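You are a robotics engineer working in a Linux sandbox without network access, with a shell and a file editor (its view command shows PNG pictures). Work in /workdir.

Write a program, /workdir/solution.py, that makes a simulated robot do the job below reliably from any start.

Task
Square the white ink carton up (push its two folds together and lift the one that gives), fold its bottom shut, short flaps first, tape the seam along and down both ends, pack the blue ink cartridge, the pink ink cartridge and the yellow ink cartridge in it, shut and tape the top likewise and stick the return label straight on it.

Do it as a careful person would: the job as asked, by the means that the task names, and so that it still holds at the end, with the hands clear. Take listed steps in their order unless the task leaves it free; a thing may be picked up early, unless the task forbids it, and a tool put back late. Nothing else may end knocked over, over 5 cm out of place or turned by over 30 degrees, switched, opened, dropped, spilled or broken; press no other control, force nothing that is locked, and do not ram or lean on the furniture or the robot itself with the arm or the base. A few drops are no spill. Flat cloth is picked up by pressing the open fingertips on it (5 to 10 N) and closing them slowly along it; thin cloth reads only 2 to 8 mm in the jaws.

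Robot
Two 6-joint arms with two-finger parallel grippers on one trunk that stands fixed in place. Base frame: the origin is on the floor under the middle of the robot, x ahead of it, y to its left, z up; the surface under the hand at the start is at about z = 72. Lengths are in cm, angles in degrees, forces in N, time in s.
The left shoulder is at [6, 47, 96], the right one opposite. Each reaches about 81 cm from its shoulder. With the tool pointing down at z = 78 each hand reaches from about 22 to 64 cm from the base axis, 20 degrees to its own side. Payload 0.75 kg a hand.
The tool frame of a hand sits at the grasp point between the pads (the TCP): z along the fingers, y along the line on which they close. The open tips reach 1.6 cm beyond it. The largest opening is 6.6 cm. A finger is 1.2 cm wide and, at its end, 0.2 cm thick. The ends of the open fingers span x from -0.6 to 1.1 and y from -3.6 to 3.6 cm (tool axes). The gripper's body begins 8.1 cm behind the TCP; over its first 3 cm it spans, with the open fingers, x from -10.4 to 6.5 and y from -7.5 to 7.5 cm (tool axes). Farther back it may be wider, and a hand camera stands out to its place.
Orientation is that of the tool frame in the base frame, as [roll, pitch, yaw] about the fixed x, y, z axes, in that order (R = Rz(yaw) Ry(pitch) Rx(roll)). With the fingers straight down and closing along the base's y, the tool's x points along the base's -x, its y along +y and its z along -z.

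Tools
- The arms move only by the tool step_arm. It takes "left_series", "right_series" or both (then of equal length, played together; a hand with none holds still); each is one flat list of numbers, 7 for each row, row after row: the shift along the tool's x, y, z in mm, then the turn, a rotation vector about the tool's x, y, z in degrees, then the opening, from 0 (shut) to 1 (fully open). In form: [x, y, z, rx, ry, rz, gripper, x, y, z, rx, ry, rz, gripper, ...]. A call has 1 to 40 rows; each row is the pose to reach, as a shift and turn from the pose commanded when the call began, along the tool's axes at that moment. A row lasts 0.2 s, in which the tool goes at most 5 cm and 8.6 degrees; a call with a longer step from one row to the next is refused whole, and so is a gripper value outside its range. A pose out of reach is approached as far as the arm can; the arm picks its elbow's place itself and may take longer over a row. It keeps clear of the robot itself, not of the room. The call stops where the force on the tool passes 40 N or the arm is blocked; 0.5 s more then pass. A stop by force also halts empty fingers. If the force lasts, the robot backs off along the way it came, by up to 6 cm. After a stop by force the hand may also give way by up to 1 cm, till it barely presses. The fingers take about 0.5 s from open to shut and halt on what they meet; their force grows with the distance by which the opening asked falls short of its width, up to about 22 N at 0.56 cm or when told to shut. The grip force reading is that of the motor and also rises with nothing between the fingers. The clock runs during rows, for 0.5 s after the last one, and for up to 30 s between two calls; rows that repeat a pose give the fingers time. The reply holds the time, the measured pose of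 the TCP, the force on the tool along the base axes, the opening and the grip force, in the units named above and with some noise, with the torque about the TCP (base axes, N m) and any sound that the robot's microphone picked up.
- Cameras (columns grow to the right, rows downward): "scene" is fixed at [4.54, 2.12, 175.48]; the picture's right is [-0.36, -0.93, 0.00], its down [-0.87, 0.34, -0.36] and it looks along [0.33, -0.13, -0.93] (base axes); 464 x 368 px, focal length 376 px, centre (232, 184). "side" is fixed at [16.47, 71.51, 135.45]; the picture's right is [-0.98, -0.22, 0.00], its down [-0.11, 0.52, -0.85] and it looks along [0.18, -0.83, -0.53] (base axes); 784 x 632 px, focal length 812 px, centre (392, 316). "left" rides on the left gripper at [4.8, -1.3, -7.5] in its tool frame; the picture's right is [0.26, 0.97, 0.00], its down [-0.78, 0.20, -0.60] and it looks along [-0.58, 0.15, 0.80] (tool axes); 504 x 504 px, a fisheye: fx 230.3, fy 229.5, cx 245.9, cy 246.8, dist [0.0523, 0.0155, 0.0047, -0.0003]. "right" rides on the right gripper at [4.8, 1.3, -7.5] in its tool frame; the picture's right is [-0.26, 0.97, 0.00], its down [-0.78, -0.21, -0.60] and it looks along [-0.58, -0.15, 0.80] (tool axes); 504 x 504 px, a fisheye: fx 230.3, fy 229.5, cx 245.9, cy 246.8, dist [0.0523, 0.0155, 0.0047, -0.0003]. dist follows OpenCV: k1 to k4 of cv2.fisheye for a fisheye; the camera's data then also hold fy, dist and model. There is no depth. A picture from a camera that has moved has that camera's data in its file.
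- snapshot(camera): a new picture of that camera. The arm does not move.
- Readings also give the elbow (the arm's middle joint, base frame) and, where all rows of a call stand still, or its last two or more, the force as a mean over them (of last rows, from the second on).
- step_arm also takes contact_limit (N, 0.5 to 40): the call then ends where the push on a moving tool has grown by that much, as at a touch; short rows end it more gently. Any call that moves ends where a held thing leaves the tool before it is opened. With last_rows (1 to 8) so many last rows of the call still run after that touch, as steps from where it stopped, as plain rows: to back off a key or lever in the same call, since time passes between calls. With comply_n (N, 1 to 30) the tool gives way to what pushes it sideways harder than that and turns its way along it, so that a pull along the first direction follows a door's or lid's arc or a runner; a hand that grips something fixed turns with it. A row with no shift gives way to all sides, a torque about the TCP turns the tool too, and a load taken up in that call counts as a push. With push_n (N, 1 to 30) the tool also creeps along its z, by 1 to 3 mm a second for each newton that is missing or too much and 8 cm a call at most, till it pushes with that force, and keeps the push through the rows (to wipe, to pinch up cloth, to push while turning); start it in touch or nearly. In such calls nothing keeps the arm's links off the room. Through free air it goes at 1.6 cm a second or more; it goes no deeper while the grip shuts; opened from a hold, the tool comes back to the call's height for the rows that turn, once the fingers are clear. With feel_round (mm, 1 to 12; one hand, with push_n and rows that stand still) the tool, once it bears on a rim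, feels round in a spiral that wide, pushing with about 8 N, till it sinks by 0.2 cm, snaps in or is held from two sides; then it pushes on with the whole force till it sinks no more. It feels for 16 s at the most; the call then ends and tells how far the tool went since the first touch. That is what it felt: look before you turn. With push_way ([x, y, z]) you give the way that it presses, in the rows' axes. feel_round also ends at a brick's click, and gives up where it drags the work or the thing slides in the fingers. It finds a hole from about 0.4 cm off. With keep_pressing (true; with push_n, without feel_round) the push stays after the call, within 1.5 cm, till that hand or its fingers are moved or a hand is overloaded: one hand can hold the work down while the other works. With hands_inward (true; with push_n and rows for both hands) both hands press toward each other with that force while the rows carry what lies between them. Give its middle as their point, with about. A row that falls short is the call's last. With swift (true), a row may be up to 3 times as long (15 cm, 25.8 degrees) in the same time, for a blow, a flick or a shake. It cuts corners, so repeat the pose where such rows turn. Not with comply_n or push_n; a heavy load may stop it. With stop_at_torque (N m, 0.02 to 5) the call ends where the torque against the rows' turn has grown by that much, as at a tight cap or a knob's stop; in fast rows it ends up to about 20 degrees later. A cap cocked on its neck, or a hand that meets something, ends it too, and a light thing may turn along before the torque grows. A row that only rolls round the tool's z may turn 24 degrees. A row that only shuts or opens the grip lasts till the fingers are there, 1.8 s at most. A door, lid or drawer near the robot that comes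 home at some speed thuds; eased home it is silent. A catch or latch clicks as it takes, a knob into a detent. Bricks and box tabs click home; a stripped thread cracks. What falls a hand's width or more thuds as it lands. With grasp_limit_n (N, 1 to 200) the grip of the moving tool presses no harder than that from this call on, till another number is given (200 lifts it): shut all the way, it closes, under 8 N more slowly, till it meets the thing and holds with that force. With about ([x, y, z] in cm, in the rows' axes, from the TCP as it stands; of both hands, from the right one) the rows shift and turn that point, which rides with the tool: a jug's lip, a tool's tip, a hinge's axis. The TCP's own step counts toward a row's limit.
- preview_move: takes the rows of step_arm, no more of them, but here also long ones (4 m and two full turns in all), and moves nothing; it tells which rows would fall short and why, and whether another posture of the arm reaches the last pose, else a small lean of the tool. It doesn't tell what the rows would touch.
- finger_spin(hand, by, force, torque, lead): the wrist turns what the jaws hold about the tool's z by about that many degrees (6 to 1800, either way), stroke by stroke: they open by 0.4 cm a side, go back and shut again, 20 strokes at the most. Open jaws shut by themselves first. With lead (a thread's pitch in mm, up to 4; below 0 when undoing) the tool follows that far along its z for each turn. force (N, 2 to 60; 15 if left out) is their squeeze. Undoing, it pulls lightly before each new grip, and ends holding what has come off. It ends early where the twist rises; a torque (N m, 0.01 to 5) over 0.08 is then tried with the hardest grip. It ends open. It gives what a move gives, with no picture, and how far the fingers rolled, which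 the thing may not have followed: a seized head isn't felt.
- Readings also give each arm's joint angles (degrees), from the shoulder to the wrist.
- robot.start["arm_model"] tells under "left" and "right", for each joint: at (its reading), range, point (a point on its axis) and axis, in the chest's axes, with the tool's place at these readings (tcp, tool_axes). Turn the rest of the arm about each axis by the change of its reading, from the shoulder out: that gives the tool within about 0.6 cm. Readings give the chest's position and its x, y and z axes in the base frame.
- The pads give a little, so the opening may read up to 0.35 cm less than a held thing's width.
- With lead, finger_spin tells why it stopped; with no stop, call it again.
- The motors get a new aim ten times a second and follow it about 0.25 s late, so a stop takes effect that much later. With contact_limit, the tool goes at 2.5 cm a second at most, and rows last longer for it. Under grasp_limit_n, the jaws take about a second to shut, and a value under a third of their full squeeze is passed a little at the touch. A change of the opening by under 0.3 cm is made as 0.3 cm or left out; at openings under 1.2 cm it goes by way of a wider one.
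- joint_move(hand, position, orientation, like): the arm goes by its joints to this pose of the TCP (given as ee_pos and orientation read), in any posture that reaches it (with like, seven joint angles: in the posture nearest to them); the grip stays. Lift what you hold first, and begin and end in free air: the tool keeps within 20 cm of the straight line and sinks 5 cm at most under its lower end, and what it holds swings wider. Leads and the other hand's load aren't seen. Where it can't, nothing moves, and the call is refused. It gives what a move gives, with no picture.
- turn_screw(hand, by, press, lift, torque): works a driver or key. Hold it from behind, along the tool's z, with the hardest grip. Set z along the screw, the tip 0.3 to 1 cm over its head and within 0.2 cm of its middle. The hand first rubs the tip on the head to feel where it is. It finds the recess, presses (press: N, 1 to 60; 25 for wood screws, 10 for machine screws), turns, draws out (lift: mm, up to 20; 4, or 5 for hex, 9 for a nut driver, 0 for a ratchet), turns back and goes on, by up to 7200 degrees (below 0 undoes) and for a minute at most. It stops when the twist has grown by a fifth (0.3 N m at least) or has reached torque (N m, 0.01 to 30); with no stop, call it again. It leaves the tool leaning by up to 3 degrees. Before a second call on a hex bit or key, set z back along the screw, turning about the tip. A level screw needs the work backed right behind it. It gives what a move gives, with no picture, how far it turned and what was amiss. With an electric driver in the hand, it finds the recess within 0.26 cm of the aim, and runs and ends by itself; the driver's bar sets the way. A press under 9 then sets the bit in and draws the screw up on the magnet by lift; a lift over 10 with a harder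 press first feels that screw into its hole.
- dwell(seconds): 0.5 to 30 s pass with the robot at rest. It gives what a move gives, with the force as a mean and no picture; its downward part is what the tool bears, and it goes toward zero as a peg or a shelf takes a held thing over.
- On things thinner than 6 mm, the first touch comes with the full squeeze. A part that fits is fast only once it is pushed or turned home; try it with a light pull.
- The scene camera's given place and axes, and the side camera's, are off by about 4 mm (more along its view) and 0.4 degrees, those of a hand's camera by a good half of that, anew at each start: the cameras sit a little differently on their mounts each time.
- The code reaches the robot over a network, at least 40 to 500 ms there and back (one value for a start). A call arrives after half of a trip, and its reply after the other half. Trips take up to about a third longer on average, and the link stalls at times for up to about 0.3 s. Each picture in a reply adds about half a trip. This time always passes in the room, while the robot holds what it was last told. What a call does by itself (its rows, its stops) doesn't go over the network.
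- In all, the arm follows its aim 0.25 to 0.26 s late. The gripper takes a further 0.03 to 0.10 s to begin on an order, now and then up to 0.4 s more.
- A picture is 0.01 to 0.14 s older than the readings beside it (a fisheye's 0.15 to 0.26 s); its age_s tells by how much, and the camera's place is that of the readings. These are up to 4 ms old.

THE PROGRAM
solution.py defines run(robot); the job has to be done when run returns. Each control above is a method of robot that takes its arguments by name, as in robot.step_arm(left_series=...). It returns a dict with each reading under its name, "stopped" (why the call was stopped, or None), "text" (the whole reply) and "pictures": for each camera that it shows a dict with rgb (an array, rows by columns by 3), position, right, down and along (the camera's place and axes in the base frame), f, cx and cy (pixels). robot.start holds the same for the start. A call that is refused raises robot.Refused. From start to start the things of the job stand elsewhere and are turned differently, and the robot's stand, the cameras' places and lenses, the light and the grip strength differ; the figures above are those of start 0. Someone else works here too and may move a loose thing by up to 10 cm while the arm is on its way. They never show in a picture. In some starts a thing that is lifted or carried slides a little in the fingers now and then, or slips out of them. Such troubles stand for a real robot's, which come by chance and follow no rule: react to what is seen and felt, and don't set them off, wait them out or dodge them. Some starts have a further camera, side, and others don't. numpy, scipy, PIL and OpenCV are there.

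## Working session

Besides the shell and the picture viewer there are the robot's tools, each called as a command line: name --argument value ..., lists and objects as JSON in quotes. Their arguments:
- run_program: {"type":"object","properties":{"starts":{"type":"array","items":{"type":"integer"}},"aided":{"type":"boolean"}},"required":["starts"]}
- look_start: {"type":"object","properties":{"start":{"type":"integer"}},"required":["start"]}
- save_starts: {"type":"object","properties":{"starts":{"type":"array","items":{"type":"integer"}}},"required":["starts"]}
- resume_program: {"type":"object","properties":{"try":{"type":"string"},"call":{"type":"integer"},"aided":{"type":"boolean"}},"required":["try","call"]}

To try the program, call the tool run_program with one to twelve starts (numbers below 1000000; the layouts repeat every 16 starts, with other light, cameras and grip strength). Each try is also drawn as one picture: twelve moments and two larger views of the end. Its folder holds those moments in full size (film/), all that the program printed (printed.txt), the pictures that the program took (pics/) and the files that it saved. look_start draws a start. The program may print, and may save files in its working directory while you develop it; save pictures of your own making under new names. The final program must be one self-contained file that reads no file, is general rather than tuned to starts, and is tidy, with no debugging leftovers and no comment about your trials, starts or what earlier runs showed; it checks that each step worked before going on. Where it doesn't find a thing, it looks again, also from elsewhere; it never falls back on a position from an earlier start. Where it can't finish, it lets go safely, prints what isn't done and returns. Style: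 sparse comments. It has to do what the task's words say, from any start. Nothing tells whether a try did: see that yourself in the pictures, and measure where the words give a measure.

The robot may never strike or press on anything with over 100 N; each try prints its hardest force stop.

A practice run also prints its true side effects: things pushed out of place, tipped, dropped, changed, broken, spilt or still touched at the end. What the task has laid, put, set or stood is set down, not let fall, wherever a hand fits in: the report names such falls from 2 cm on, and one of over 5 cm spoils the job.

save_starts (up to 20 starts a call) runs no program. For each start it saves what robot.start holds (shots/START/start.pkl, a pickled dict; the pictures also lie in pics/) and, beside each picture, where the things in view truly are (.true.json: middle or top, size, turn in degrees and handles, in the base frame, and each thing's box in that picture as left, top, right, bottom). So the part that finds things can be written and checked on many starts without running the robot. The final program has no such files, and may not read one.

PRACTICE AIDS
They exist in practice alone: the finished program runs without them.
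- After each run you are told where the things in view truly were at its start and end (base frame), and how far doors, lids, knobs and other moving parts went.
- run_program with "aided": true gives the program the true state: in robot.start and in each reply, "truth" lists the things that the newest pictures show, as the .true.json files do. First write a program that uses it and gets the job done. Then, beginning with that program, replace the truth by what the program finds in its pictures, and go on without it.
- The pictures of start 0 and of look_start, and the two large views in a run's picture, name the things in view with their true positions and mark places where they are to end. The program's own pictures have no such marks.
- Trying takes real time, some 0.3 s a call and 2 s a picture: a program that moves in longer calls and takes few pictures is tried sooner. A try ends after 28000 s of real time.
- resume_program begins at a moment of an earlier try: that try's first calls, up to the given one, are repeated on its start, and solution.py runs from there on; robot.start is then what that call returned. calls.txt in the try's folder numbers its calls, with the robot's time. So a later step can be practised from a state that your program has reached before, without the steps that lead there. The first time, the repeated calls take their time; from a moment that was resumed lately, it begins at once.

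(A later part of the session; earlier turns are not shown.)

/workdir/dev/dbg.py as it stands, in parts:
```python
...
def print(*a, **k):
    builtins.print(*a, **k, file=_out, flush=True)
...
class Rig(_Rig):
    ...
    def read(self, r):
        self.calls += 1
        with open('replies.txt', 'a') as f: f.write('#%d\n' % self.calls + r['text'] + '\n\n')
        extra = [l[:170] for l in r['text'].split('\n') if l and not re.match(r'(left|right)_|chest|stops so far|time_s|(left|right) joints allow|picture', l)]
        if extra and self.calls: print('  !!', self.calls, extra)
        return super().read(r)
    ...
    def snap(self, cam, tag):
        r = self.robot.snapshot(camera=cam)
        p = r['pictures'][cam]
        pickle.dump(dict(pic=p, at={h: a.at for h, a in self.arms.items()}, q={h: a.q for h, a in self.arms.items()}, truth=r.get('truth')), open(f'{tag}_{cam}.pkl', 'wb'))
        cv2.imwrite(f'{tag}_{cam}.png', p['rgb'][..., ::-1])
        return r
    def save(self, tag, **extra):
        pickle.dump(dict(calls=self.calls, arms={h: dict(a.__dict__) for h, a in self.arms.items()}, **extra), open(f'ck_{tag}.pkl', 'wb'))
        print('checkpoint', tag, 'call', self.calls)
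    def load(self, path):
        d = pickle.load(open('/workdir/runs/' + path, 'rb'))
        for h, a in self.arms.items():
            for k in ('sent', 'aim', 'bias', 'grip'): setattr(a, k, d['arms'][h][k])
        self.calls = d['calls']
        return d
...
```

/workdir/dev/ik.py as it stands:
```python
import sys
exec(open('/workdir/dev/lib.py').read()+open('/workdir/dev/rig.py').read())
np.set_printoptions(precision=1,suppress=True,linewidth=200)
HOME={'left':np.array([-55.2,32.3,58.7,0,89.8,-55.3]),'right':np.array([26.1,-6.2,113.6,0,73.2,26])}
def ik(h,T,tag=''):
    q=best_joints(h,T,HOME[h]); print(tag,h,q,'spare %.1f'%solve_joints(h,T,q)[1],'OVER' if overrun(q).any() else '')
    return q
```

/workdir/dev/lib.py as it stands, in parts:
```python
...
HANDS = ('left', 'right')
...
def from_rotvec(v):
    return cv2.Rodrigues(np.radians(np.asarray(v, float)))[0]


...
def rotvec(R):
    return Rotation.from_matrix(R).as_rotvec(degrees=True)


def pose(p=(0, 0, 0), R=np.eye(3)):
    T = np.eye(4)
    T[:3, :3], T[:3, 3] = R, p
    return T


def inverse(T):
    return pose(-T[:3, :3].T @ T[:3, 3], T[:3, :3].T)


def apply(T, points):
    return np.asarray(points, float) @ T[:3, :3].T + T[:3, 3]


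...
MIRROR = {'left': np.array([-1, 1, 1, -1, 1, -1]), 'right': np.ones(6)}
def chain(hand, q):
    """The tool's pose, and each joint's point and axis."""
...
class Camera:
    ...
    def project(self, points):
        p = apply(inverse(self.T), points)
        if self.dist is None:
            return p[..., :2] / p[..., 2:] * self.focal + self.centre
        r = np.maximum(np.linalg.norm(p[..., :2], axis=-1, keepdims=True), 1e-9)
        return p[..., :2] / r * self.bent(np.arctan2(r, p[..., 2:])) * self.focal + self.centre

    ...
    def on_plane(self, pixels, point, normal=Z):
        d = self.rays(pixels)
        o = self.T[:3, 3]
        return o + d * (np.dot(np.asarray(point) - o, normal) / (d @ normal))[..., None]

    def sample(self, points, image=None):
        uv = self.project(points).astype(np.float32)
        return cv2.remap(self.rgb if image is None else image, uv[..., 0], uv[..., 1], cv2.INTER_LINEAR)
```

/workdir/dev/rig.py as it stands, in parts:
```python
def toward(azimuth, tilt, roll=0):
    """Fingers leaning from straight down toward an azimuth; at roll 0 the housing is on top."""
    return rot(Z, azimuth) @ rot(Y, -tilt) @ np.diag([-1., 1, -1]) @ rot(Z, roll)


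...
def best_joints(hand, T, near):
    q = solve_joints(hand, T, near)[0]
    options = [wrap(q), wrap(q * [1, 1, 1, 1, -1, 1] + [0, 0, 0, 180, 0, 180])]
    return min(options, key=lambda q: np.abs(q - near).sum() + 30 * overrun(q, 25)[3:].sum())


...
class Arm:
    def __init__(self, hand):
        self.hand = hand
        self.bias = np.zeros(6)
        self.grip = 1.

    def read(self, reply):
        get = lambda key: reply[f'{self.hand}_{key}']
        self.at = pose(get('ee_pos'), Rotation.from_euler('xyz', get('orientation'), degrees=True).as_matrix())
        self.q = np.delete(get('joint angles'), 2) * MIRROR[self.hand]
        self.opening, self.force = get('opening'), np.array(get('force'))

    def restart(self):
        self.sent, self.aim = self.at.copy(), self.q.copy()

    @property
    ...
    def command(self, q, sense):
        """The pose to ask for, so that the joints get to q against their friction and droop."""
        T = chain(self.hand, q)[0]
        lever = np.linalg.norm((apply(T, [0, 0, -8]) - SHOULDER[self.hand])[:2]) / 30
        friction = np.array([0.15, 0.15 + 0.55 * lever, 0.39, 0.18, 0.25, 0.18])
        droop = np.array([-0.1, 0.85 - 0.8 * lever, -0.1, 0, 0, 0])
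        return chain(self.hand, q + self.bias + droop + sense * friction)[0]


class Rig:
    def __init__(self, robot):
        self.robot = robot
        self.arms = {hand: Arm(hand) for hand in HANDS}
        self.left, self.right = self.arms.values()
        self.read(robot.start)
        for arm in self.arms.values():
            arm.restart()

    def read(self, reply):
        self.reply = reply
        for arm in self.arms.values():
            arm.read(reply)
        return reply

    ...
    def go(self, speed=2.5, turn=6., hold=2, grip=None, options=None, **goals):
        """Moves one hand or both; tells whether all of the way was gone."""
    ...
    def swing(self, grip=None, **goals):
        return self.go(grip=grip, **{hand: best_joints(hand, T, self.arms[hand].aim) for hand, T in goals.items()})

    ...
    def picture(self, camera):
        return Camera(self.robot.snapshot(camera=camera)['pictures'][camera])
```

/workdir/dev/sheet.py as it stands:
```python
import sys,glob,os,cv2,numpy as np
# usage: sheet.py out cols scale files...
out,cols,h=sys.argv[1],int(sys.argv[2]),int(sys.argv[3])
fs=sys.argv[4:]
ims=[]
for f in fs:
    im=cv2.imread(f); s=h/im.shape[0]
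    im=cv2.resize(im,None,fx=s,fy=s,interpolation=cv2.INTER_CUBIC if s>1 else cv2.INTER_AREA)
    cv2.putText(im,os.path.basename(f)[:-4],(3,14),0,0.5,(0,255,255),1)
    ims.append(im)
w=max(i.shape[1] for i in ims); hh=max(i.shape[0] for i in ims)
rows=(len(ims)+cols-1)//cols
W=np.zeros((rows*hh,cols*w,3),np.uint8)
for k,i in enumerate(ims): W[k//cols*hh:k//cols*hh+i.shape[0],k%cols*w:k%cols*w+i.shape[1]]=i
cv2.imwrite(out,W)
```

View /workdir/v/a.png

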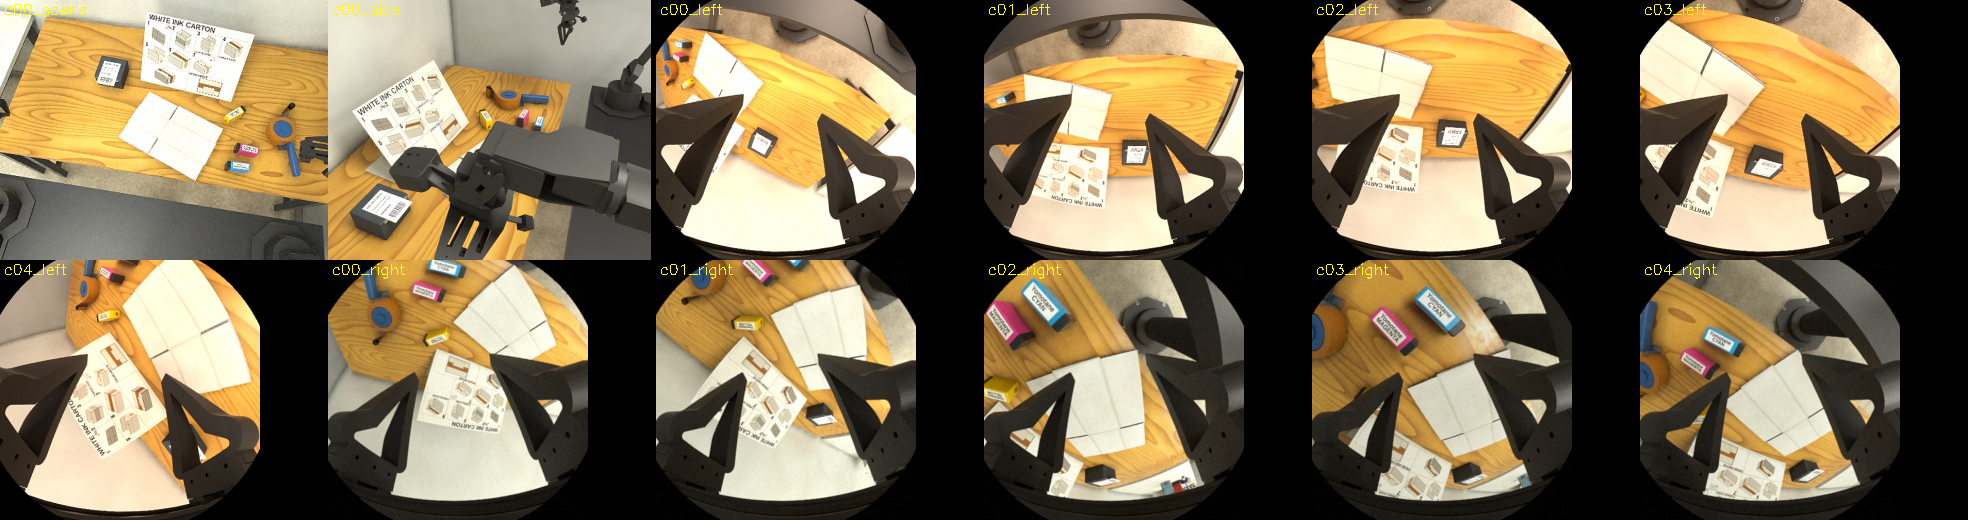

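```bash
cd /workdir; cat > dev/a6.py <<'E'
exec(open('/workdir/dev/ik.py').read())
import pickle,glob
def load(d):
    V=[]
    for f in sorted(glob.glob(d+'/c*_*.pkl')):
        e=pickle.load(open(f,'rb')); n=f[:-4].split('_')[-1]
        c=Camera(e['pic']); c.name=n; c.q=e['q'].get(n); c.at=e['at'].get(n); V.append(c)
    return V
RES=6
gx,gy=np.meshgrid(np.arange(18,90,1/RES),np.arange(-75,75,1/RES),indexing='ij')
GRID=np.dstack([gx,gy,np.full_like(gx,72)])
def ortho(c):
    im=c.sample(GRID)
    return im
if __name__=='__main__':
    V=load('runs/017_start8')
    for h in HANDS:
        st=np.array([c.rgb for c in V if c.name==h]).astype(np.float32).max(3)
        cv2.imwrite(f'v/m_{h}.png',np.percentile(st,92,axis=0))
        print(h,[ (inverse(c.at)@c.T)[:3,3] for c in V if c.name==h][:2])
    for i in (0,2,7,20,33,50):
        cv2.imwrite(f'v/o{i}.png',ortho(V[i])[::-1,::-1,::-1])
E
python3 dev/a6.py; python3 dev/sheet.py v/a.png 2 300 v/o[0-9]*.png v/m_*.png; rm v/o[0-9]*.png
```

```text
left [array([ 4.8, -1.3, -7.5]), array([ 4.8, -1.2, -7.5])]
right [array([ 4.7,  1.2, -7.5]), array([ 4.7,  1.2, -7.5])][ WARN:0@0.875] global loadsave.cpp:1063 imwrite_ Unsupported depth image for selected encoder is fallbacked to CV_8U.
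```

View /workdir/v/a.png

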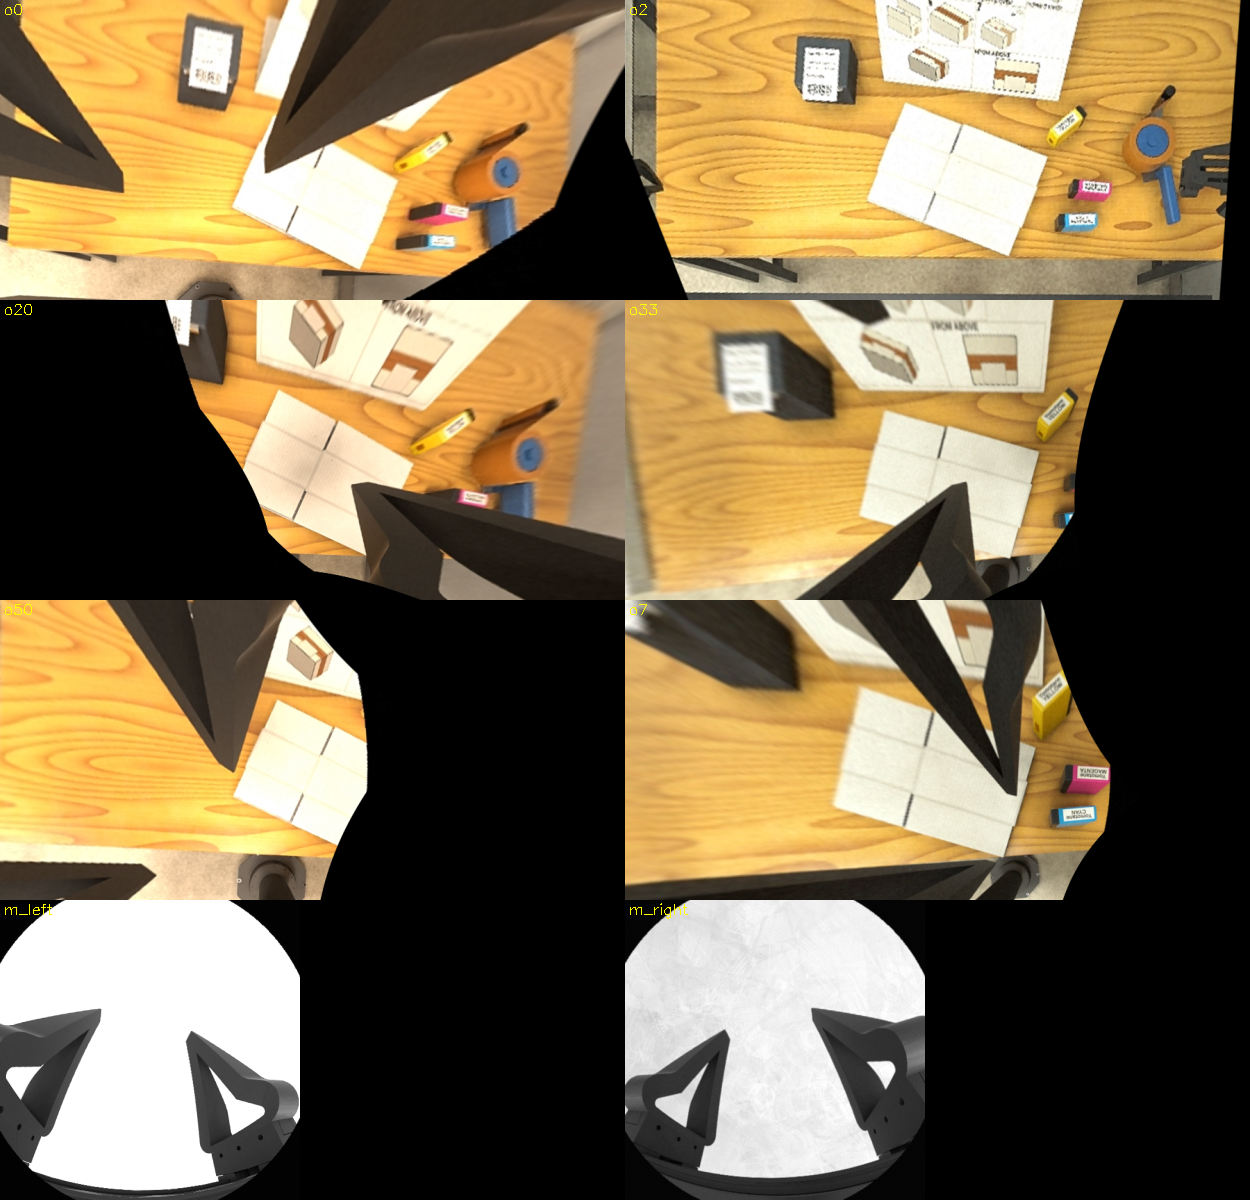

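```bash
cd /workdir; cat > dev/a7.py <<'E'
exec(open('/workdir/dev/a6.py').read().split("if __name__")[0])
import time
def blur(a,s): return cv2.GaussianBlur(a,(0,0),s)
def wood(rgb):
    h,s,v=cv2.split(cv2.cvtColor(rgb,cv2.COLOR_RGB2HSV))
    return (h>11)&(h<33)&(s>75)&(v>70)
def grain(c):
    im=c.sample(GRID)
    m=cv2.erode(cv2.morphologyEx(wood(im).astype(np.uint8),cv2.MORPH_CLOSE,np.ones((3,3))),np.ones((7,7))).astype(np.float32)
    if c.dist is not None:
        d=GRID-c.T[:3,3]; r=np.linalg.norm(d,axis=2)
        m*= (-d[...,2]/r**2*230>2.0)
    g=np.log(im[...,:2].astype(np.float32).sum(2)+20)
    low=lambda a,s: blur(a*m,s)/(blur(m,s)+1e-3)
    b=low(g,1)-low(g,6)
    return b/np.sqrt(low(b*b,12)+1e-5)*m, m
def matches(A,ma,B,mb,half,search,step):
    out=[]
    B=np.pad(B,search)
    for i in range(half,A.shape[0]-half,step):
        for j in range(half,A.shape[1]-half,step):
            sl=np.s_[i-half:i+half+1,j-half:j+half+1]
            if ma[sl].mean()<.6 or mb[sl].mean()<.5: continue
            S=cv2.matchTemplate(B[i-half:i+half+1+2*search,j-half:j+half+1+2*search],A[sl],cv2.TM_CCORR_NORMED)
            _,top,_,(v,u)=cv2.minMaxLoc(S)
            if top<.35 or min(u,v)==0 or max(u,v)==2*search: continue
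            n=S[u-1:u+2,v-1:v+2]
            xy=(n[0,0]+n[2,2]-n[0,2]-n[2,0])/4
            H=-np.array([[n[0,1]+n[2,1]-2*top,xy],[xy,n[1,0]+n[1,2]-2*top]])
            w,E=np.linalg.eigh(H)
            if w[0]<=0: continue
            d=np.clip(np.linalg.solve(H,[(n[2,1]-n[0,1])/2,(n[1,2]-n[1,0])/2]),-1,1)+[u-search,v-search]
            W=(E*(w/w[1])**.75)@E.T*top
            out.append((GRID[i,j],GRID[i,j]+np.r_[d/RES,0],W))
    return [np.array(a) for a in zip(*out)]
def register(c,B,mb,stages=((30,36,15,.8),(30,18,15,.4),(24,8,15,.2),(20,4,15,.1),(20,3,15,.1))):
    T0=c.T.copy(); x=np.zeros(6)
    f=lambda x: pose(T0[:3,3]+x[:3],from_rotvec(x[3:])@T0[:3,:3])
    for half,search,step,sig in stages:
        M=matches(*grain(c),B,mb,half,search,step)
        if not M or len(M[0])<8: return None
        px=c.project(M[0])
        def res(x):
            c.T=f(x)
            return np.r_[np.einsum('nij,nj->ni',M[2],(c.on_plane(px,[0,0,72])-M[1])[:,:2]).ravel()/sig,x[:3]/(.8 if sig>.3 else 2),x[3:]/5]
        x=least_squares(res,x,loss='cauchy').x
        r=res(x)[:-6].reshape(-1,2)
    c.px,c.P,c.W=px,M[1],M[2]
    return x,len(r),np.median(np.linalg.norm(r,axis=1))*sig
if __name__=='__main__':
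  for d in ('runs/017_start8','runs/017_start0'):
    V=load(d)
    S=[c for c in V if c.name=='scene'][0]
    B,mb=grain(S); out=[]
    for c in V:
        if c.name not in HANDS: continue
        T0=c.T.copy()
        r=register(c,B,mb)
        ok=r and r[1]>25 and r[2]<.05
        if r and len(out)<8: print(c.name,r[0],r[1],'%.3f'%r[2])
        c.T0=T0; c.rgb=None
        if ok: out.append(c.__dict__)
    print(d,len(out)); pickle.dump((S.__dict__,out),open(d+'/reg.pkl','wb'))
E
time python3 dev/a7.py
```

```text
left [ 0.4  0.1 -0.2 -4.5  0.   3. ] 245 0.013
right [ 0.3  0.2 -0.3 -0.2  3.  -5.4] 216 0.025
left [ 0.1 -0.1 -0.4 -4.   1.   3. ] 271 0.014
right [ 0.3  0.1 -0.2 -0.7  2.4 -5.8] 176 0.026
left [ 0.1  0.1 -0.4 -4.5  1.   2.8] 293 0.012
right [ 0.7 -0.   0.6 -3.1  4.  -4.5] 54 0.026
left [ 0.3  0.2 -0.2 -4.3  0.9  3.9] 215 0.015
right [ 0.2  0.3  0.3 -2.4  3.2 -4.7] 116 0.032
runs/017_start8 55
left [-0.3  0.4  0.2  0.7 -1.6 -2. ] 261 0.015
right [-0.4  0.2  0.  -1.9 -1.1  2.9] 257 0.013
left [-0.3  0.2  0.3  0.4 -1.4 -2.2] 281 0.015
right [-0.3  0.1  0.  -1.8 -0.8  3.1] 190 0.009
left [-0.4  0.1  0.3  0.7 -1.2 -2.3] 242 0.013
right [-0.2 -0.1  0.1 -0.4 -0.6  3.5] 65 0.016
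left [-0.3  0.2  0.2  0.5 -1.2 -2.5] 213 0.012
right [-0.3 -0.3  0.2 -0.1 -0.3  3.7] 129 0.016
runs/017_start0 59
real	1m35.222s
user	1m31.566s
sys	0m1.394s
```

```bash
cd /workdir; cat > dev/a8.py <<'E'
exec(open('/workdir/dev/a6.py').read().split("if __name__")[0])
np.set_printoptions(precision=2)
def mk(d):
    c=Camera.__new__(Camera); c.__dict__.update(d); return c
def D(x): return pose(x[:3],from_rotvec(x[3:6]))
def grav(h,q):
    T,P,A=chain(h,q)
    return (np.cross(apply(T,[-1,0,-10])-P,-Z)*A).sum(1)/np.array([1,40,35,8,8,1])
for d in ('runs/017_start8','runs/017_start0'):
    S,V=pickle.load(open(d+'/reg.pkl','rb')); S=mk(S); V=[mk(v) for v in V]
    S0=S.T.copy()
    for c in V:
        k=np.arange(len(c.P))[::max(1,len(c.P)//40)]
        c.px,c.P,c.W=c.px[k],c.P[k],c.W[k]; c.sp=S.project(c.P); c.Tr=c.T.copy(); c.g=grav(c.name,c.q)
        c.mount=inverse(c.at)@c.T0; c.fix=inverse(chain(c.name,c.q)[0])@c.at
    for name,use in (('tool',(0,0,0,8)),('offs',(2,0,0,.3)),('offs+tool',(2,0,0,8)),('offs+sag',(2,1,0,.3)),('offs+sag+play',(2,1,1,.3)),('all',(2,1,1,8))):
        sig=np.r_[[.4]*3,[.4]*3,np.tile(np.r_[[use[0]]*6,[use[1]]*6,[use[2]]*6,[.25 if use[3]<1 else 1]*3,[use[3]]*3],2)]
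        act=sig>0
        def model(x,c):
            p=x[6:].reshape(2,24)[HANDS.index(c.name)]
            return chain(c.name,c.q+p[:6]+p[6:12]*c.g+p[12:18]*np.tanh(c.g*8))[0]@c.fix@D(p[18:])@c.mount
        def full(u):
            x=np.zeros(len(sig)); x[act]=u*sig[act]; return x
        def res(u):
            x=full(u); S.T=S0@D(x); out=[]
            for c in V:
                c.T=model(x,c)
                out.append(np.einsum('nij,nj->ni',c.W,(c.on_plane(c.px,[0,0,72])-S.on_plane(c.sp,[0,0,72]))[:,:2]).ravel()/.3)
            return np.r_[np.concatenate(out),u]
        r=least_squares(res,np.zeros(act.sum()),loss='soft_l1',max_nfev=12)
        x=full(r.x); e=r.fun[:-act.sum()]*.3
        print(d[-6:],name,'median %.3f rms %.3f'%(np.median(abs(e)),e.std()),'scene',x[:6])
        if name in('offs+tool','offs+sag','all'):
            for p in x[6:].reshape(2,4,6): print('     ',*p)
E
time python3 dev/a8.py
```

```text
start8 tool median 0.252 rms 0.966 scene [ 7.39  2.69  0.94  1.71 -4.49 -0.3 ]
start8 offs median 0.020 rms 0.054 scene [-0.28  0.92 -0.44  0.13  0.6   0.7 ]
start8 offs+tool median 0.023 rms 0.058 scene [ 0.06  0.26 -0.31 -0.21  0.4   0.6 ]
      [ 0.13 -0.3   0.33 -3.43 -2.31 -0.13] [0. 0. 0. 0. 0. 0.] [0. 0. 0. 0. 0. 0.] [-0.05  0.17  0.43  0.02 -0.   -2.11]
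      [-0.75  0.39 -0.69 -0.47  4.21  0.27] [0. 0. 0. 0. 0. 0.] [0. 0. 0. 0. 0. 0.] [-0.08  0.22  0.17 -0.09 -0.08  4.94]
start8 offs+sag median 0.019 rms 0.049 scene [-0.1   0.79 -0.31  0.09  0.47  0.61]
      [ 0.18 -0.4   0.48 -3.44 -2.35 -2.15] [ 0.    0.09 -0.18 -0.09  0.04 -0.07] [0. 0. 0. 0. 0. 0.] [-0.07  0.18  0.37  0.02  0.04 -0.03]
      [-0.69  0.55 -0.79 -0.55  4.21  5.19] [ 0.   -0.26  0.06  0.28  0.22  0.1 ] [0. 0. 0. 0. 0. 0.] [-0.04  0.23  0.25 -0.08 -0.12  0.05]
start8 offs+sag+play median 0.019 rms 0.048 scene [-0.08  0.74 -0.26  0.06  0.44  0.61]
start8 all median 0.023 rms 0.053 scene [ 0.09  0.17 -0.15 -0.2   0.26  0.38]
      [ 0.37 -0.2   0.34 -3.52 -2.23 -0.13] [ 0.    0.03 -0.11 -0.05 -0.07 -0.08] [ 0.   -0.05  0.08 -0.03 -0.01  0.02] [-0.05  0.18  0.32  0.02  0.01 -2.12]
      [-0.55  0.71 -1.   -0.63  4.14  0.27] [-0.   -0.33  0.28  0.01  0.37  0.07] [ 0.    0.18 -0.25  0.13 -0.07 -0.  ] [-0.1   0.18  0.37 -0.17 -0.12  4.87]
start0 tool median 0.059 rms 0.223 scene [ 0.92 -2.92  0.21 -1.65 -0.56 -0.46]
start0 offs median 0.015 rms 0.045 scene [-0.23 -1.16  0.26 -0.55  0.21 -0.05]
start0 offs+tool median 0.015 rms 0.045 scene [-0.24 -1.07  0.27 -0.5   0.21 -0.05]
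      [-0.33  0.45 -0.45  0.66 -0.49  0.3 ] [0. 0. 0. 0. 0. 0.] [0. 0. 0. 0. 0. 0.] [ 0.12  0.02 -0.37 -0.2  -0.19  1.64]
      [-0.01  0.44 -0.1  -0.87  0.03  0.02] [0. 0. 0. 0. 0. 0.] [0. 0. 0. 0. 0. 0.] [ 0.02  0.46 -0.29  0.04 -0.31 -3.11]
start0 offs+sag median 0.014 rms 0.042 scene [-0.17 -1.08  0.34 -0.54  0.21  0.01]
      [-0.41  0.   -0.46  0.65 -0.6   1.91] [ 0.    0.16  0.35 -0.01 -0.02 -0.06] [0. 0. 0. 0. 0. 0.] [ 0.09  0.02 -0.26 -0.22 -0.17  0.03]
      [-0.03 -0.16  0.18 -0.84 -0.06 -3.04] [-0.    0.24  0.16 -0.   -0.1  -0.06] [0. 0. 0. 0. 0. 0.] [-0.02  0.44 -0.19  0.03 -0.3  -0.04]
start0 offs+sag+play median 0.014 rms 0.041 scene [-0.1  -1.15  0.37 -0.57  0.17 -0.  ]
start0 all median 0.014 rms 0.041 scene [-0.11 -1.05  0.37 -0.52  0.17 -0.  ]
      [-0.39  0.04 -0.41  0.66 -0.59  0.18] [-0.    0.15  0.37 -0.06 -0.04 -0.04] [ 0.    0.01 -0.1   0.02  0.01 -0.  ] [ 0.1   0.02 -0.28 -0.23 -0.18  1.76]
      [-0.03 -0.05  0.07 -0.85 -0.06 -0.03] [-0.    0.21  0.19 -0.16 -0.11  0.04] [-0.   -0.01  0.02  0.07 -0.01 -0.04] [ 0.01  0.45 -0.19  0.03 -0.33 -3.05]
real	0m55.441s
user	1m7.716s
sys	0m0.193s
```

```bash
cd /workdir; cat > dev/a9.py <<'E'
exec(open('/workdir/dev/a6.py').read().split("if __name__")[0])
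np.set_printoptions(precision=2)
def corner(bright,guess,inward):
    u,v=np.round(guess).astype(int)
    w=cv2.resize(bright[v-25:v+25,u-25:u+25].astype(np.float32),None,fx=4,fy=4,interpolation=cv2.INTER_LINEAR)
    lo,hi=np.percentile(w,[8,60])
    r,c=np.nonzero(w<(lo+hi)/2)
    k=np.argmax(c*inward-r*1.5)
    return (np.array([c[k],r[k]])+.5)/4-.5+[u-25,v-25]
out={}
tiles=[]
for s in range(16):
    st=pickle.load(open(f'shots/{s}/start.pkl','rb'))
    for h in HANDS:
        c=Camera(st['pictures'][h]); T=pose(st[h+'_ee_pos'],Rotation.from_euler('xyz',st[h+'_orientation'],degrees=True).as_matrix())
        c.T=inverse(T)@c.T
        if s<3: print(h,c.T[:3,3],rotvec(c.T[:3,:3]),c.focal,c.centre,st[h+'_opening'])
        for sg in(-1,1):
            g=c.project(np.array([.9,sg*3.3,1.6]))
            p=corner(c.rgb.max(2),g,-sg)
            out.setdefault((h,sg),[]).append(c.on_plane(p,[0,0,1.6]))
            if s<6:
                u,v=np.round(g).astype(int); t=cv2.resize(c.rgb[v-25:v+25,u-25:u+25,::-1],None,fx=3,fy=3,interpolation=0).copy()
                cv2.circle(t,tuple(((p-[u-25,v-25]+.5)*3).astype(int)),2,(0,0,255),-1); tiles.append(t)
for k,v in out.items(): print(k,np.median(v,0),np.std(v,0))
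cv2.imwrite('v/a.png',np.vstack([np.hstack(tiles[i:i+8]) for i in (0,8,16)]))
E
python3 dev/a9.py; cat shots/0/pics/000_left.json
```

```text
left [ 4.76 -1.23 -7.45] [-31.21 -23.97  72.49] [230.3 229.5] [245.9 246.8] 6.59
right [ 4.69  1.29 -7.55] [-25.72 -33.38 100.81] [230.3 229.5] [245.9 246.8] 6.59
left [ 4.75 -1.24 -7.46] [-31.12 -23.99  72.59] [230.3 229.5] [245.9 246.8] 6.6
right [ 4.66  1.22 -7.56] [-25.64 -33.4  100.9 ] [230.3 229.5] [245.9 246.8] 6.6
left [ 4.81 -1.28 -7.47] [-31.13 -24.12  72.41] [230.3 229.5] [245.9 246.8] 6.6
right [ 4.86  1.28 -7.57] [-25.68 -33.48 100.8 ] [230.3 229.5] [245.9 246.8] 6.6
('left', -1) [ 1.09 -3.35  1.6 ] [0.32 0.51 0.  ]
('left', 1) [0.97 3.14 1.6 ] [0.43 0.35 0.  ]
('right', -1) [ 1.64 -3.16  1.6 ] [0.54 0.62 0.  ]
('right', 1) [1.   3.26 1.6 ] [0.55 0.41 0.  ]
{"position": [30.26, 3.96, 105.18], "right": [-0.2569, 0.9664, 0.0128], "down": [0.7795, 0.1994, 0.5938], "along": [0.5712, 0.1626, -0.8046], "f": 230.3, "cx": 245.9, "cy": 246.8, "fy": 229.5, "dist": [0.0523, 0.0155, 0.0047, -0.0003], "model": "fisheye", "age_s": 0.227}
```

View /workdir/v/a.png

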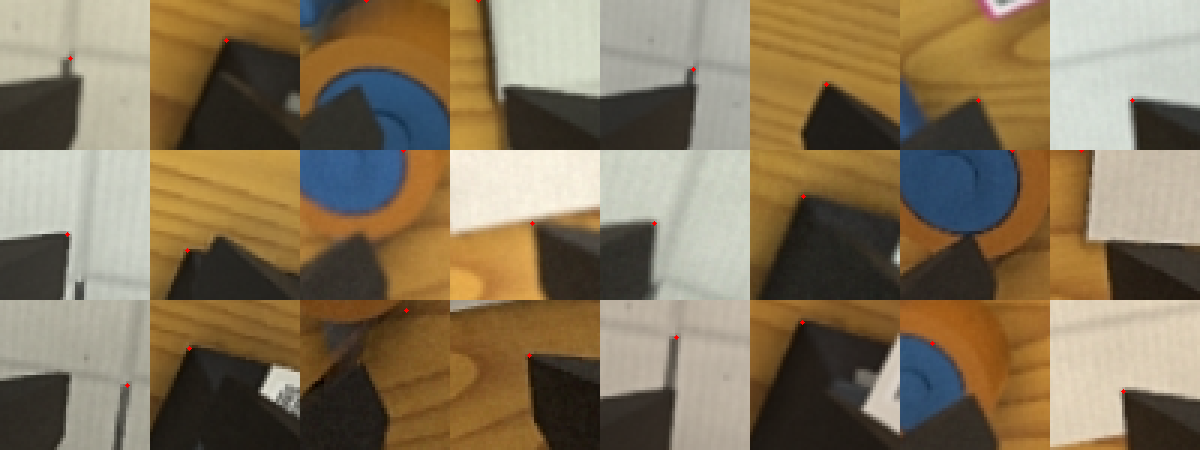

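```bash
cd /workdir; python3 - <<'E'
s=open('/workdir/dev/rig.py').read()
s=s.replace("""        self.bias = np.zeros(6)
""","""        self.offset, self.bias = np.zeros(6), np.zeros(6)
        self.mount = np.eye(4)
""")
s=s.replace("""        self.at = pose(get('ee_pos'), Rotation.from_euler('xyz', get('orientation'), degrees=True).as_matrix())
        self.q = np.delete(get('joint angles'), 2) * MIRROR[self.hand]
""","""        self.reading = pose(get('ee_pos'), Rotation.from_euler('xyz', get('orientation'), degrees=True).as_matrix())
        self.angles = np.delete(get('joint angles'), 2) * MIRROR[self.hand]
""")
s=s.replace("""        self.sent, self.aim = self.at.copy(), self.q.copy()
""","""        self.sent, self.aim = self.reading.copy(), self.q

    @property
    def q(self):
        return self.angles + self.offset

    @property
    def at(self):
        return chain(self.hand, self.q)[0] @ inverse(chain(self.hand, self.angles)[0]) @ self.reading
""")
s=s.replace("q + self.bias + droop","q - self.offset + self.bias + droop")
s=s.replace("""        return Camera(self.robot.snapshot(camera=camera)['pictures'][camera])
""","""        return self.placed(camera, self.robot.snapshot(camera=camera)['pictures'][camera])

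    def placed(self, name, picture):
        camera = Camera(picture)
        camera.name = name
        if name in HANDS:
            arm = self.arms[name]
            camera.angles = arm.angles
            camera.in_hand = inverse(chain(name, arm.angles)[0]) @ camera.T
            camera.T = chain(name, arm.q)[0] @ arm.mount @ camera.in_hand
        else:
            camera.T = camera.T @ self.scene_fix
        return camera
""")
s=s.replace("""        self.read(robot.start)
""","""        self.scene_fix = np.eye(4)
        self.read(robot.start)
""")
open('/workdir/dev/rig.py','w').write(s)
s=open('/workdir/dev/lib.py').read()
s=s.replace("TIP = ","TABLE = 72.\nTIP = ").replace("def inverse(T):","def nudge(x):\n    return pose(x[:3], from_rotvec(x[3:6]))\n\n\ndef inverse(T):")
open('/workdir/dev/lib.py','w').write(s)
s=open('/workdir/dev/dbg.py').read()
s=s.replace("pickle.dump(dict(pic=p,","self.calls += 1\n        pickle.dump(dict(cam=self.placed(cam, p).__dict__, pic=p,")
s=s.replace("    def save(self, tag","    def picture(self, cam):\n        return self.placed(cam, self.snap(cam, 'p%03d' % (self.calls + 1))['pictures'][cam])\n    def save(self, tag")
s=s.replace("dict(calls=self.calls,","dict(calls=self.calls, scene_fix=self.scene_fix,").replace("('sent', 'aim', 'bias', 'grip')","('sent', 'aim', 'bias', 'grip', 'offset', 'mount')").replace("self.calls = d['calls']","self.calls, self.scene_fix = d['calls'], d['scene_fix']")
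open('/workdir/dev/dbg.py','w').write(s)
E
cat > dev/calib.py <<'E'


PARKED = {'left': np.array([12., -30, 112, 0, 85, 0]), 'right': np.array([-12., -30, 112, 0, 85, 0])}
SURVEY = [(33, 50, 95, 0, 10, -90), (36, 38, 94, 65, 50, -70), (35, 27, 93, 95, 50, 10), (40, 22, 93, 60, 35, 80),
          (42, 20, 100, 30, -5, 110), (38, 20, 95, 40, 15, 0), (40, 27, 94, -20, 45, -30), (36, 44, 97, -45, 30, 40)]
GRAIN_SCALE = 6
GRAIN_GRID = np.dstack(np.meshgrid(np.arange(16, 92, 1 / GRAIN_SCALE), np.arange(-76, 76, 1 / GRAIN_SCALE), TABLE, indexing='ij'))
FINGER_CORNERS = np.array([[0.9, -3.3, 1.6], [0.9, 3.3, 1.6]])


def blur(image, sigma):
    return cv2.GaussianBlur(image, (0, 0), sigma)


def is_wood(rgb):
    hue, saturation, value = cv2.split(cv2.cvtColor(rgb, cv2.COLOR_RGB2HSV))
    return (hue > 11) & (hue < 33) & (saturation > 75) & (value > 50)


def grain(camera):
    """The table's grain as seen from straight above, and where it is seen."""
    image = camera.sample(GRAIN_GRID)
    mask = cv2.morphologyEx(is_wood(image).astype(np.uint8), cv2.MORPH_CLOSE, np.ones((3, 3)))
    mask = cv2.erode(mask, np.ones((7, 7))).astype(np.float32)
    rays = camera.T[:3, 3] - GRAIN_GRID
    mask *= rays[..., 2] / (rays**2).sum(2) * camera.focal[0] > 2
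    smooth = lambda a, sigma: blur(a * mask, sigma) / (blur(mask, sigma) + 1e-3)
    shade = np.log(image[..., :2].astype(np.float32).sum(2) + 20)
    bands = smooth(shade, 1) - smooth(shade, 6)
    return bands / np.sqrt(smooth(bands**2, 12) + 1e-5) * mask, mask


def match_grain(view, chart, half, search):
    """Places in a view, the same places in the chart, and weights that are low along the grain."""
    found = []
    padded = np.pad(chart[0], search)
    for i in range(half, view[0].shape[0] - half, 20):
        for j in range(half, view[0].shape[1] - half, 20):
            patch = np.s_[i - half:i + half + 1, j - half:j + half + 1]
            if view[1][patch].mean() < 0.6 or chart[1][patch].mean() < 0.5:
                continue
            region = padded[i - half:i + half + 1 + 2 * search, j - half:j + half + 1 + 2 * search]
            scores = cv2.matchTemplate(region, view[0][patch], cv2.TM_CCORR_NORMED)
            _, top, _, (v, u) = cv2.minMaxLoc(scores)
            if top < 0.35 or min(u, v) == 0 or max(u, v) == 2 * search:
                continue
            n = scores[u - 1:u + 2, v - 1:v + 2]
            cross = (n[0, 0] + n[2, 2] - n[0, 2] - n[2, 0]) / 4
            curvature = -np.array([[n[0, 1] + n[2, 1] - 2 * top, cross], [cross, n[1, 0] + n[1, 2] - 2 * top]])
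            sharp, axes = np.linalg.eigh(curvature)
            if sharp[0] > 1e-6:
                d = np.linalg.solve(curvature, [(n[2, 1] - n[0, 1]) / 2, (n[1, 2] - n[1, 0]) / 2]).clip(-1, 1)
                d = np.append(d + [u - search, v - search], 0) / GRAIN_SCALE
                found.append((GRAIN_GRID[i, j], GRAIN_GRID[i, j] + d, (axes * (sharp / sharp[1])**0.75) @ axes.T * top))
    return [np.array(column) for column in zip(*found)]


def finger_corners(views):
    """The pixels of the open fingers' corners: they are what stays dark in all views."""
    bright = np.max([view.rgb.max(2) for view in views], 0).astype(np.float32)
    found = []
    for corner in FINGER_CORNERS:
        u, v = views[0].project(apply(views[0].T @ inverse(views[0].in_hand), corner)).round().astype(int)
        window = cv2.resize(bright[v - 25:v + 25, u - 25:u + 25], None, fx=4, fy=4)
        rows, columns = np.nonzero(window < np.percentile(window, [8, 60]).mean())
        k = np.argmax(-np.sign(corner[1]) * columns - 1.5 * rows)
        found.append((np.array([columns[k], rows[k]]) + 0.5) / 4 - 0.5 + [u - 25, v - 25])
    return np.array(found)


def fit_arms(scene, views):
    """Joint offsets, camera mounts and the scene camera's error that make all views of the grain agree."""
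    scale = np.r_[[0.4] * 6, np.tile(np.r_[[1] * 3, [3] * 3, [0.25] * 6], 2)]
    corners = {hand: finger_corners([view for view in views if view.name == hand]) for hand in HANDS}
    given = scene.T

    def place(u):
        x = u * scale
        arms = {hand: (p[:6], nudge(p[6:])) for hand, p in zip(HANDS, x[6:].reshape(2, 12))}
        scene.T = given @ nudge(x)
        for view in views:
            view.tool = chain(view.name, view.angles + arms[view.name][0])[0]
            view.T = view.tool @ arms[view.name][1] @ view.in_hand
        return arms

    def residuals(u):
        place(u)
        errors = [np.einsum('nij,nj->ni', weights, (view.on_plane(seen, Z * TABLE) - scene.on_plane(charted, Z * TABLE))[:, :2]).ravel() / spread
                  for view, seen, charted, weights in pairs]
        for hand in HANDS:
            view = next(view for view in views if view.name == hand)
            errors += [(view.project(apply(view.tool, FINGER_CORNERS)) - corners[hand]).ravel() / 3] * 12
        return np.concatenate(errors + [u / 2] * 4)

    u = np.zeros(len(scale))
    for half, search, spread in ((30, 40, 1.), (30, 18, 0.4), (22, 7, 0.25), (20, 3, 0.2)):
        chart, pairs = grain(scene), []
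        for view in views:
            found = match_grain(grain(view), chart, half, search)
            if found:
                pairs.append((view, view.project(found[0]), scene.project(found[1]), found[2]))
        u = least_squares(residuals, u, loss='cauchy', max_nfev=15).x
        arms = place(u)
    counts = {hand: sum(len(p[1]) for p in pairs if p[0].name == hand) for hand in HANDS}
    good = min(counts.values()) > 100 and np.median(np.abs(residuals(u))) * spread < 0.05
    print(counts, np.median(np.abs(residuals(u))) * spread, (u * scale)[:6], '\n', (u * scale)[6:].reshape(2, 12))
    place(u)
    return good, arms, inverse(given) @ scene.T


def calibrate(rig):
    rig.go(**PARKED, grip={'left': 1, 'right': 1}, speed=4, hold=1)
    scene, views = rig.picture('scene'), []
    for x, y, z, azimuth, tilt, roll in SURVEY:
        rig.swing(**{hand: pose([x, side * y, z], toward(-side * azimuth, tilt, -side * roll)) for hand, side in zip(HANDS, (1, -1))})
        views += [rig.picture(hand) for hand in HANDS]
    good, arms, rig.scene_fix = fit_arms(scene, views)
    for hand, arm in rig.arms.items():
        arm.offset, arm.mount = arms[hand]
        arm.aim = arm.aim + arm.offset
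    return good
E
python3 - <<'E'
exec(open('/workdir/dev/ik.py').read()+open('/workdir/dev/calib.py').read())
q=PARKED['right']
print(chain('right',q)[0][:3,3])
for x,y,z,a,t,r in SURVEY:
    T=pose([x,-y,z],toward(a,t,r)); q=best_joints('right',T,q)
    p=apply(T, [[-11, 0, -11], [6.5, 0, -8], [0, 7.5, -9], [0, -7.5, -9], [0, 0, -20],[0,0,1.6]])
    print(q,p.min(0),p.max(0))
E
cat > dev/go.sh <<'E'
#!/bin/bash
cd /workdir; cat dev/lib.py dev/rig.py dev/calib.py dev/dbg.py "$@" > solution.py; python3 -m py_compile solution.py
E
cat > dev/e11.py <<'E'
def run(robot):
    rig = Rig(robot)
    print(calibrate(rig))
    rig.go(**PARKED)
    rig.save('cal')
E
dev/go.sh dev/e11.py
```

```text
[ 29.8 -52.1 109.7]
[ -7.3 -18.6 131.5   1.5  57.2 -98. ] [ 24.1 -56.5  93.4] [ 38.8 -39.  114.7]
[ -11.7   -8.6  139.7 -116.3  -56.3   -8.1] [ 24.1 -51.9  93. ] [ 38.3 -36.9 106.9]
[   8.9    4.   126.9 -120.5  -62.5   68.1] [ 28.2 -42.3  92. ] [ 43.  -25.8 108.4]
[ 28.1   1.9 121.3  35.9  31.1  21.2] [ 31.7 -32.4  91.7] [ 47.  -20.6 109.4]
[ 36.6  22.   71.2   0.6  91.7 116.6] [ 35.3 -30.3  98.4] [ 50.  -13.3 119.9]
[ 40.2   5.5 106.1  -0.1  53.5   0.2] [ 31.4 -27.2  93.5] [ 44.  -15.  114.3]
[ 50.1   3.8 121.7 -56.7  52.7  75.7] [ 26.7 -31.8  92.9] [ 41.1 -17.8 108.5]
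[ 23.7 -15.6 129.7 -33.   58.8 124.3] [ 25.8 -50.3  95.6] [ 39.8 -35.2 114.3]
```

```bash
cd /workdir; python3 - <<'E'
s=open('/workdir/dev/calib.py').read()
a=s.index('SURVEY = '); b=s.index('GRAIN_SCALE = ')
s=s[:a]+"""SURVEY = [(-7, -15, 128, 0, 55, -100), (0, -5, 125, 45, 55, -90), (15, 5, 118, 55, 50, -20), (28, 2, 118, 30, 35, 40),
          (36, 22, 71, 0, 92, 115), (42, 8, 100, 0, 55, 10), (48, 4, 118, -50, 50, 70), (22, -15, 128, -35, 60, 125)]
"""+s[b:]
s=s.replace("""    for x, y, z, azimuth, tilt, roll in SURVEY:
        rig.swing(**{hand: pose([x, side * y, z], toward(-side * azimuth, tilt, -side * roll)) for hand, side in zip(HANDS, (1, -1))})
""","""    for angles in SURVEY:
        rig.go(**{hand: angles * MIRROR[hand] for hand in HANDS}, speed=4, hold=1)
""")
open('/workdir/dev/calib.py','w').write(s)
exec(open('/workdir/dev/ik.py').read()+s)
for q in SURVEY:
    T=chain('right',np.array(q,float))[0]
    p=apply(T, [[-11, 0, -11], [6.5, 0, -8], [0, 7.5, -9], [0, -7.5, -9], [0, 0, -20],[0,0,1.6]])
    print(q,p.min(0),p.max(0),T[:3,3]+T[:3,2]*(72-T[2,3])/T[2,2])
E
dev/go.sh dev/e11.py
```

```text
(-7, -15, 128, 0, 55, -100) [ 26.3 -56.9  93.7] [ 41.  -39.4 114.8] [ 40.4 -51.2  72. ]
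(0, -5, 125, 45, 55, -90) [ 30.7 -47.   94.4] [ 44.4 -34.  111.4] [ 45.7 -18.   72. ]
(15, 5, 118, 55, 50, -20) [ 33.6 -38.3  93.5] [ 50.6 -23.5 109.1] [45.1 -3.  72. ]
(28, 2, 118, 30, 35, 40) [ 32.9 -33.2  92.7] [ 46.8 -21.1 110.8] [47.7 -9.8 72. ]
(36, 22, 71, 0, 92, 115) [ 35.7 -30.8  98.5] [ 50.4 -13.8 120. ] [ 40.4 -22.   72. ]
(42, 8, 100, 0, 55, 10) [ 32.  -25.3  95. ] [ 45.6 -12.7 115.6] [ 44.6 -12.2  72. ]
(48, 4, 118, -50, 50, 70) [ 28.4 -31.3  93.3] [ 42.6 -16.9 109.6] [ 59.5 -31.1  72. ]
(22, -15, 128, -35, 60, 125) [ 26.6 -51.   96.5] [ 40.6 -36.2 114.8] [ 47.7 -57.2  72. ]
```

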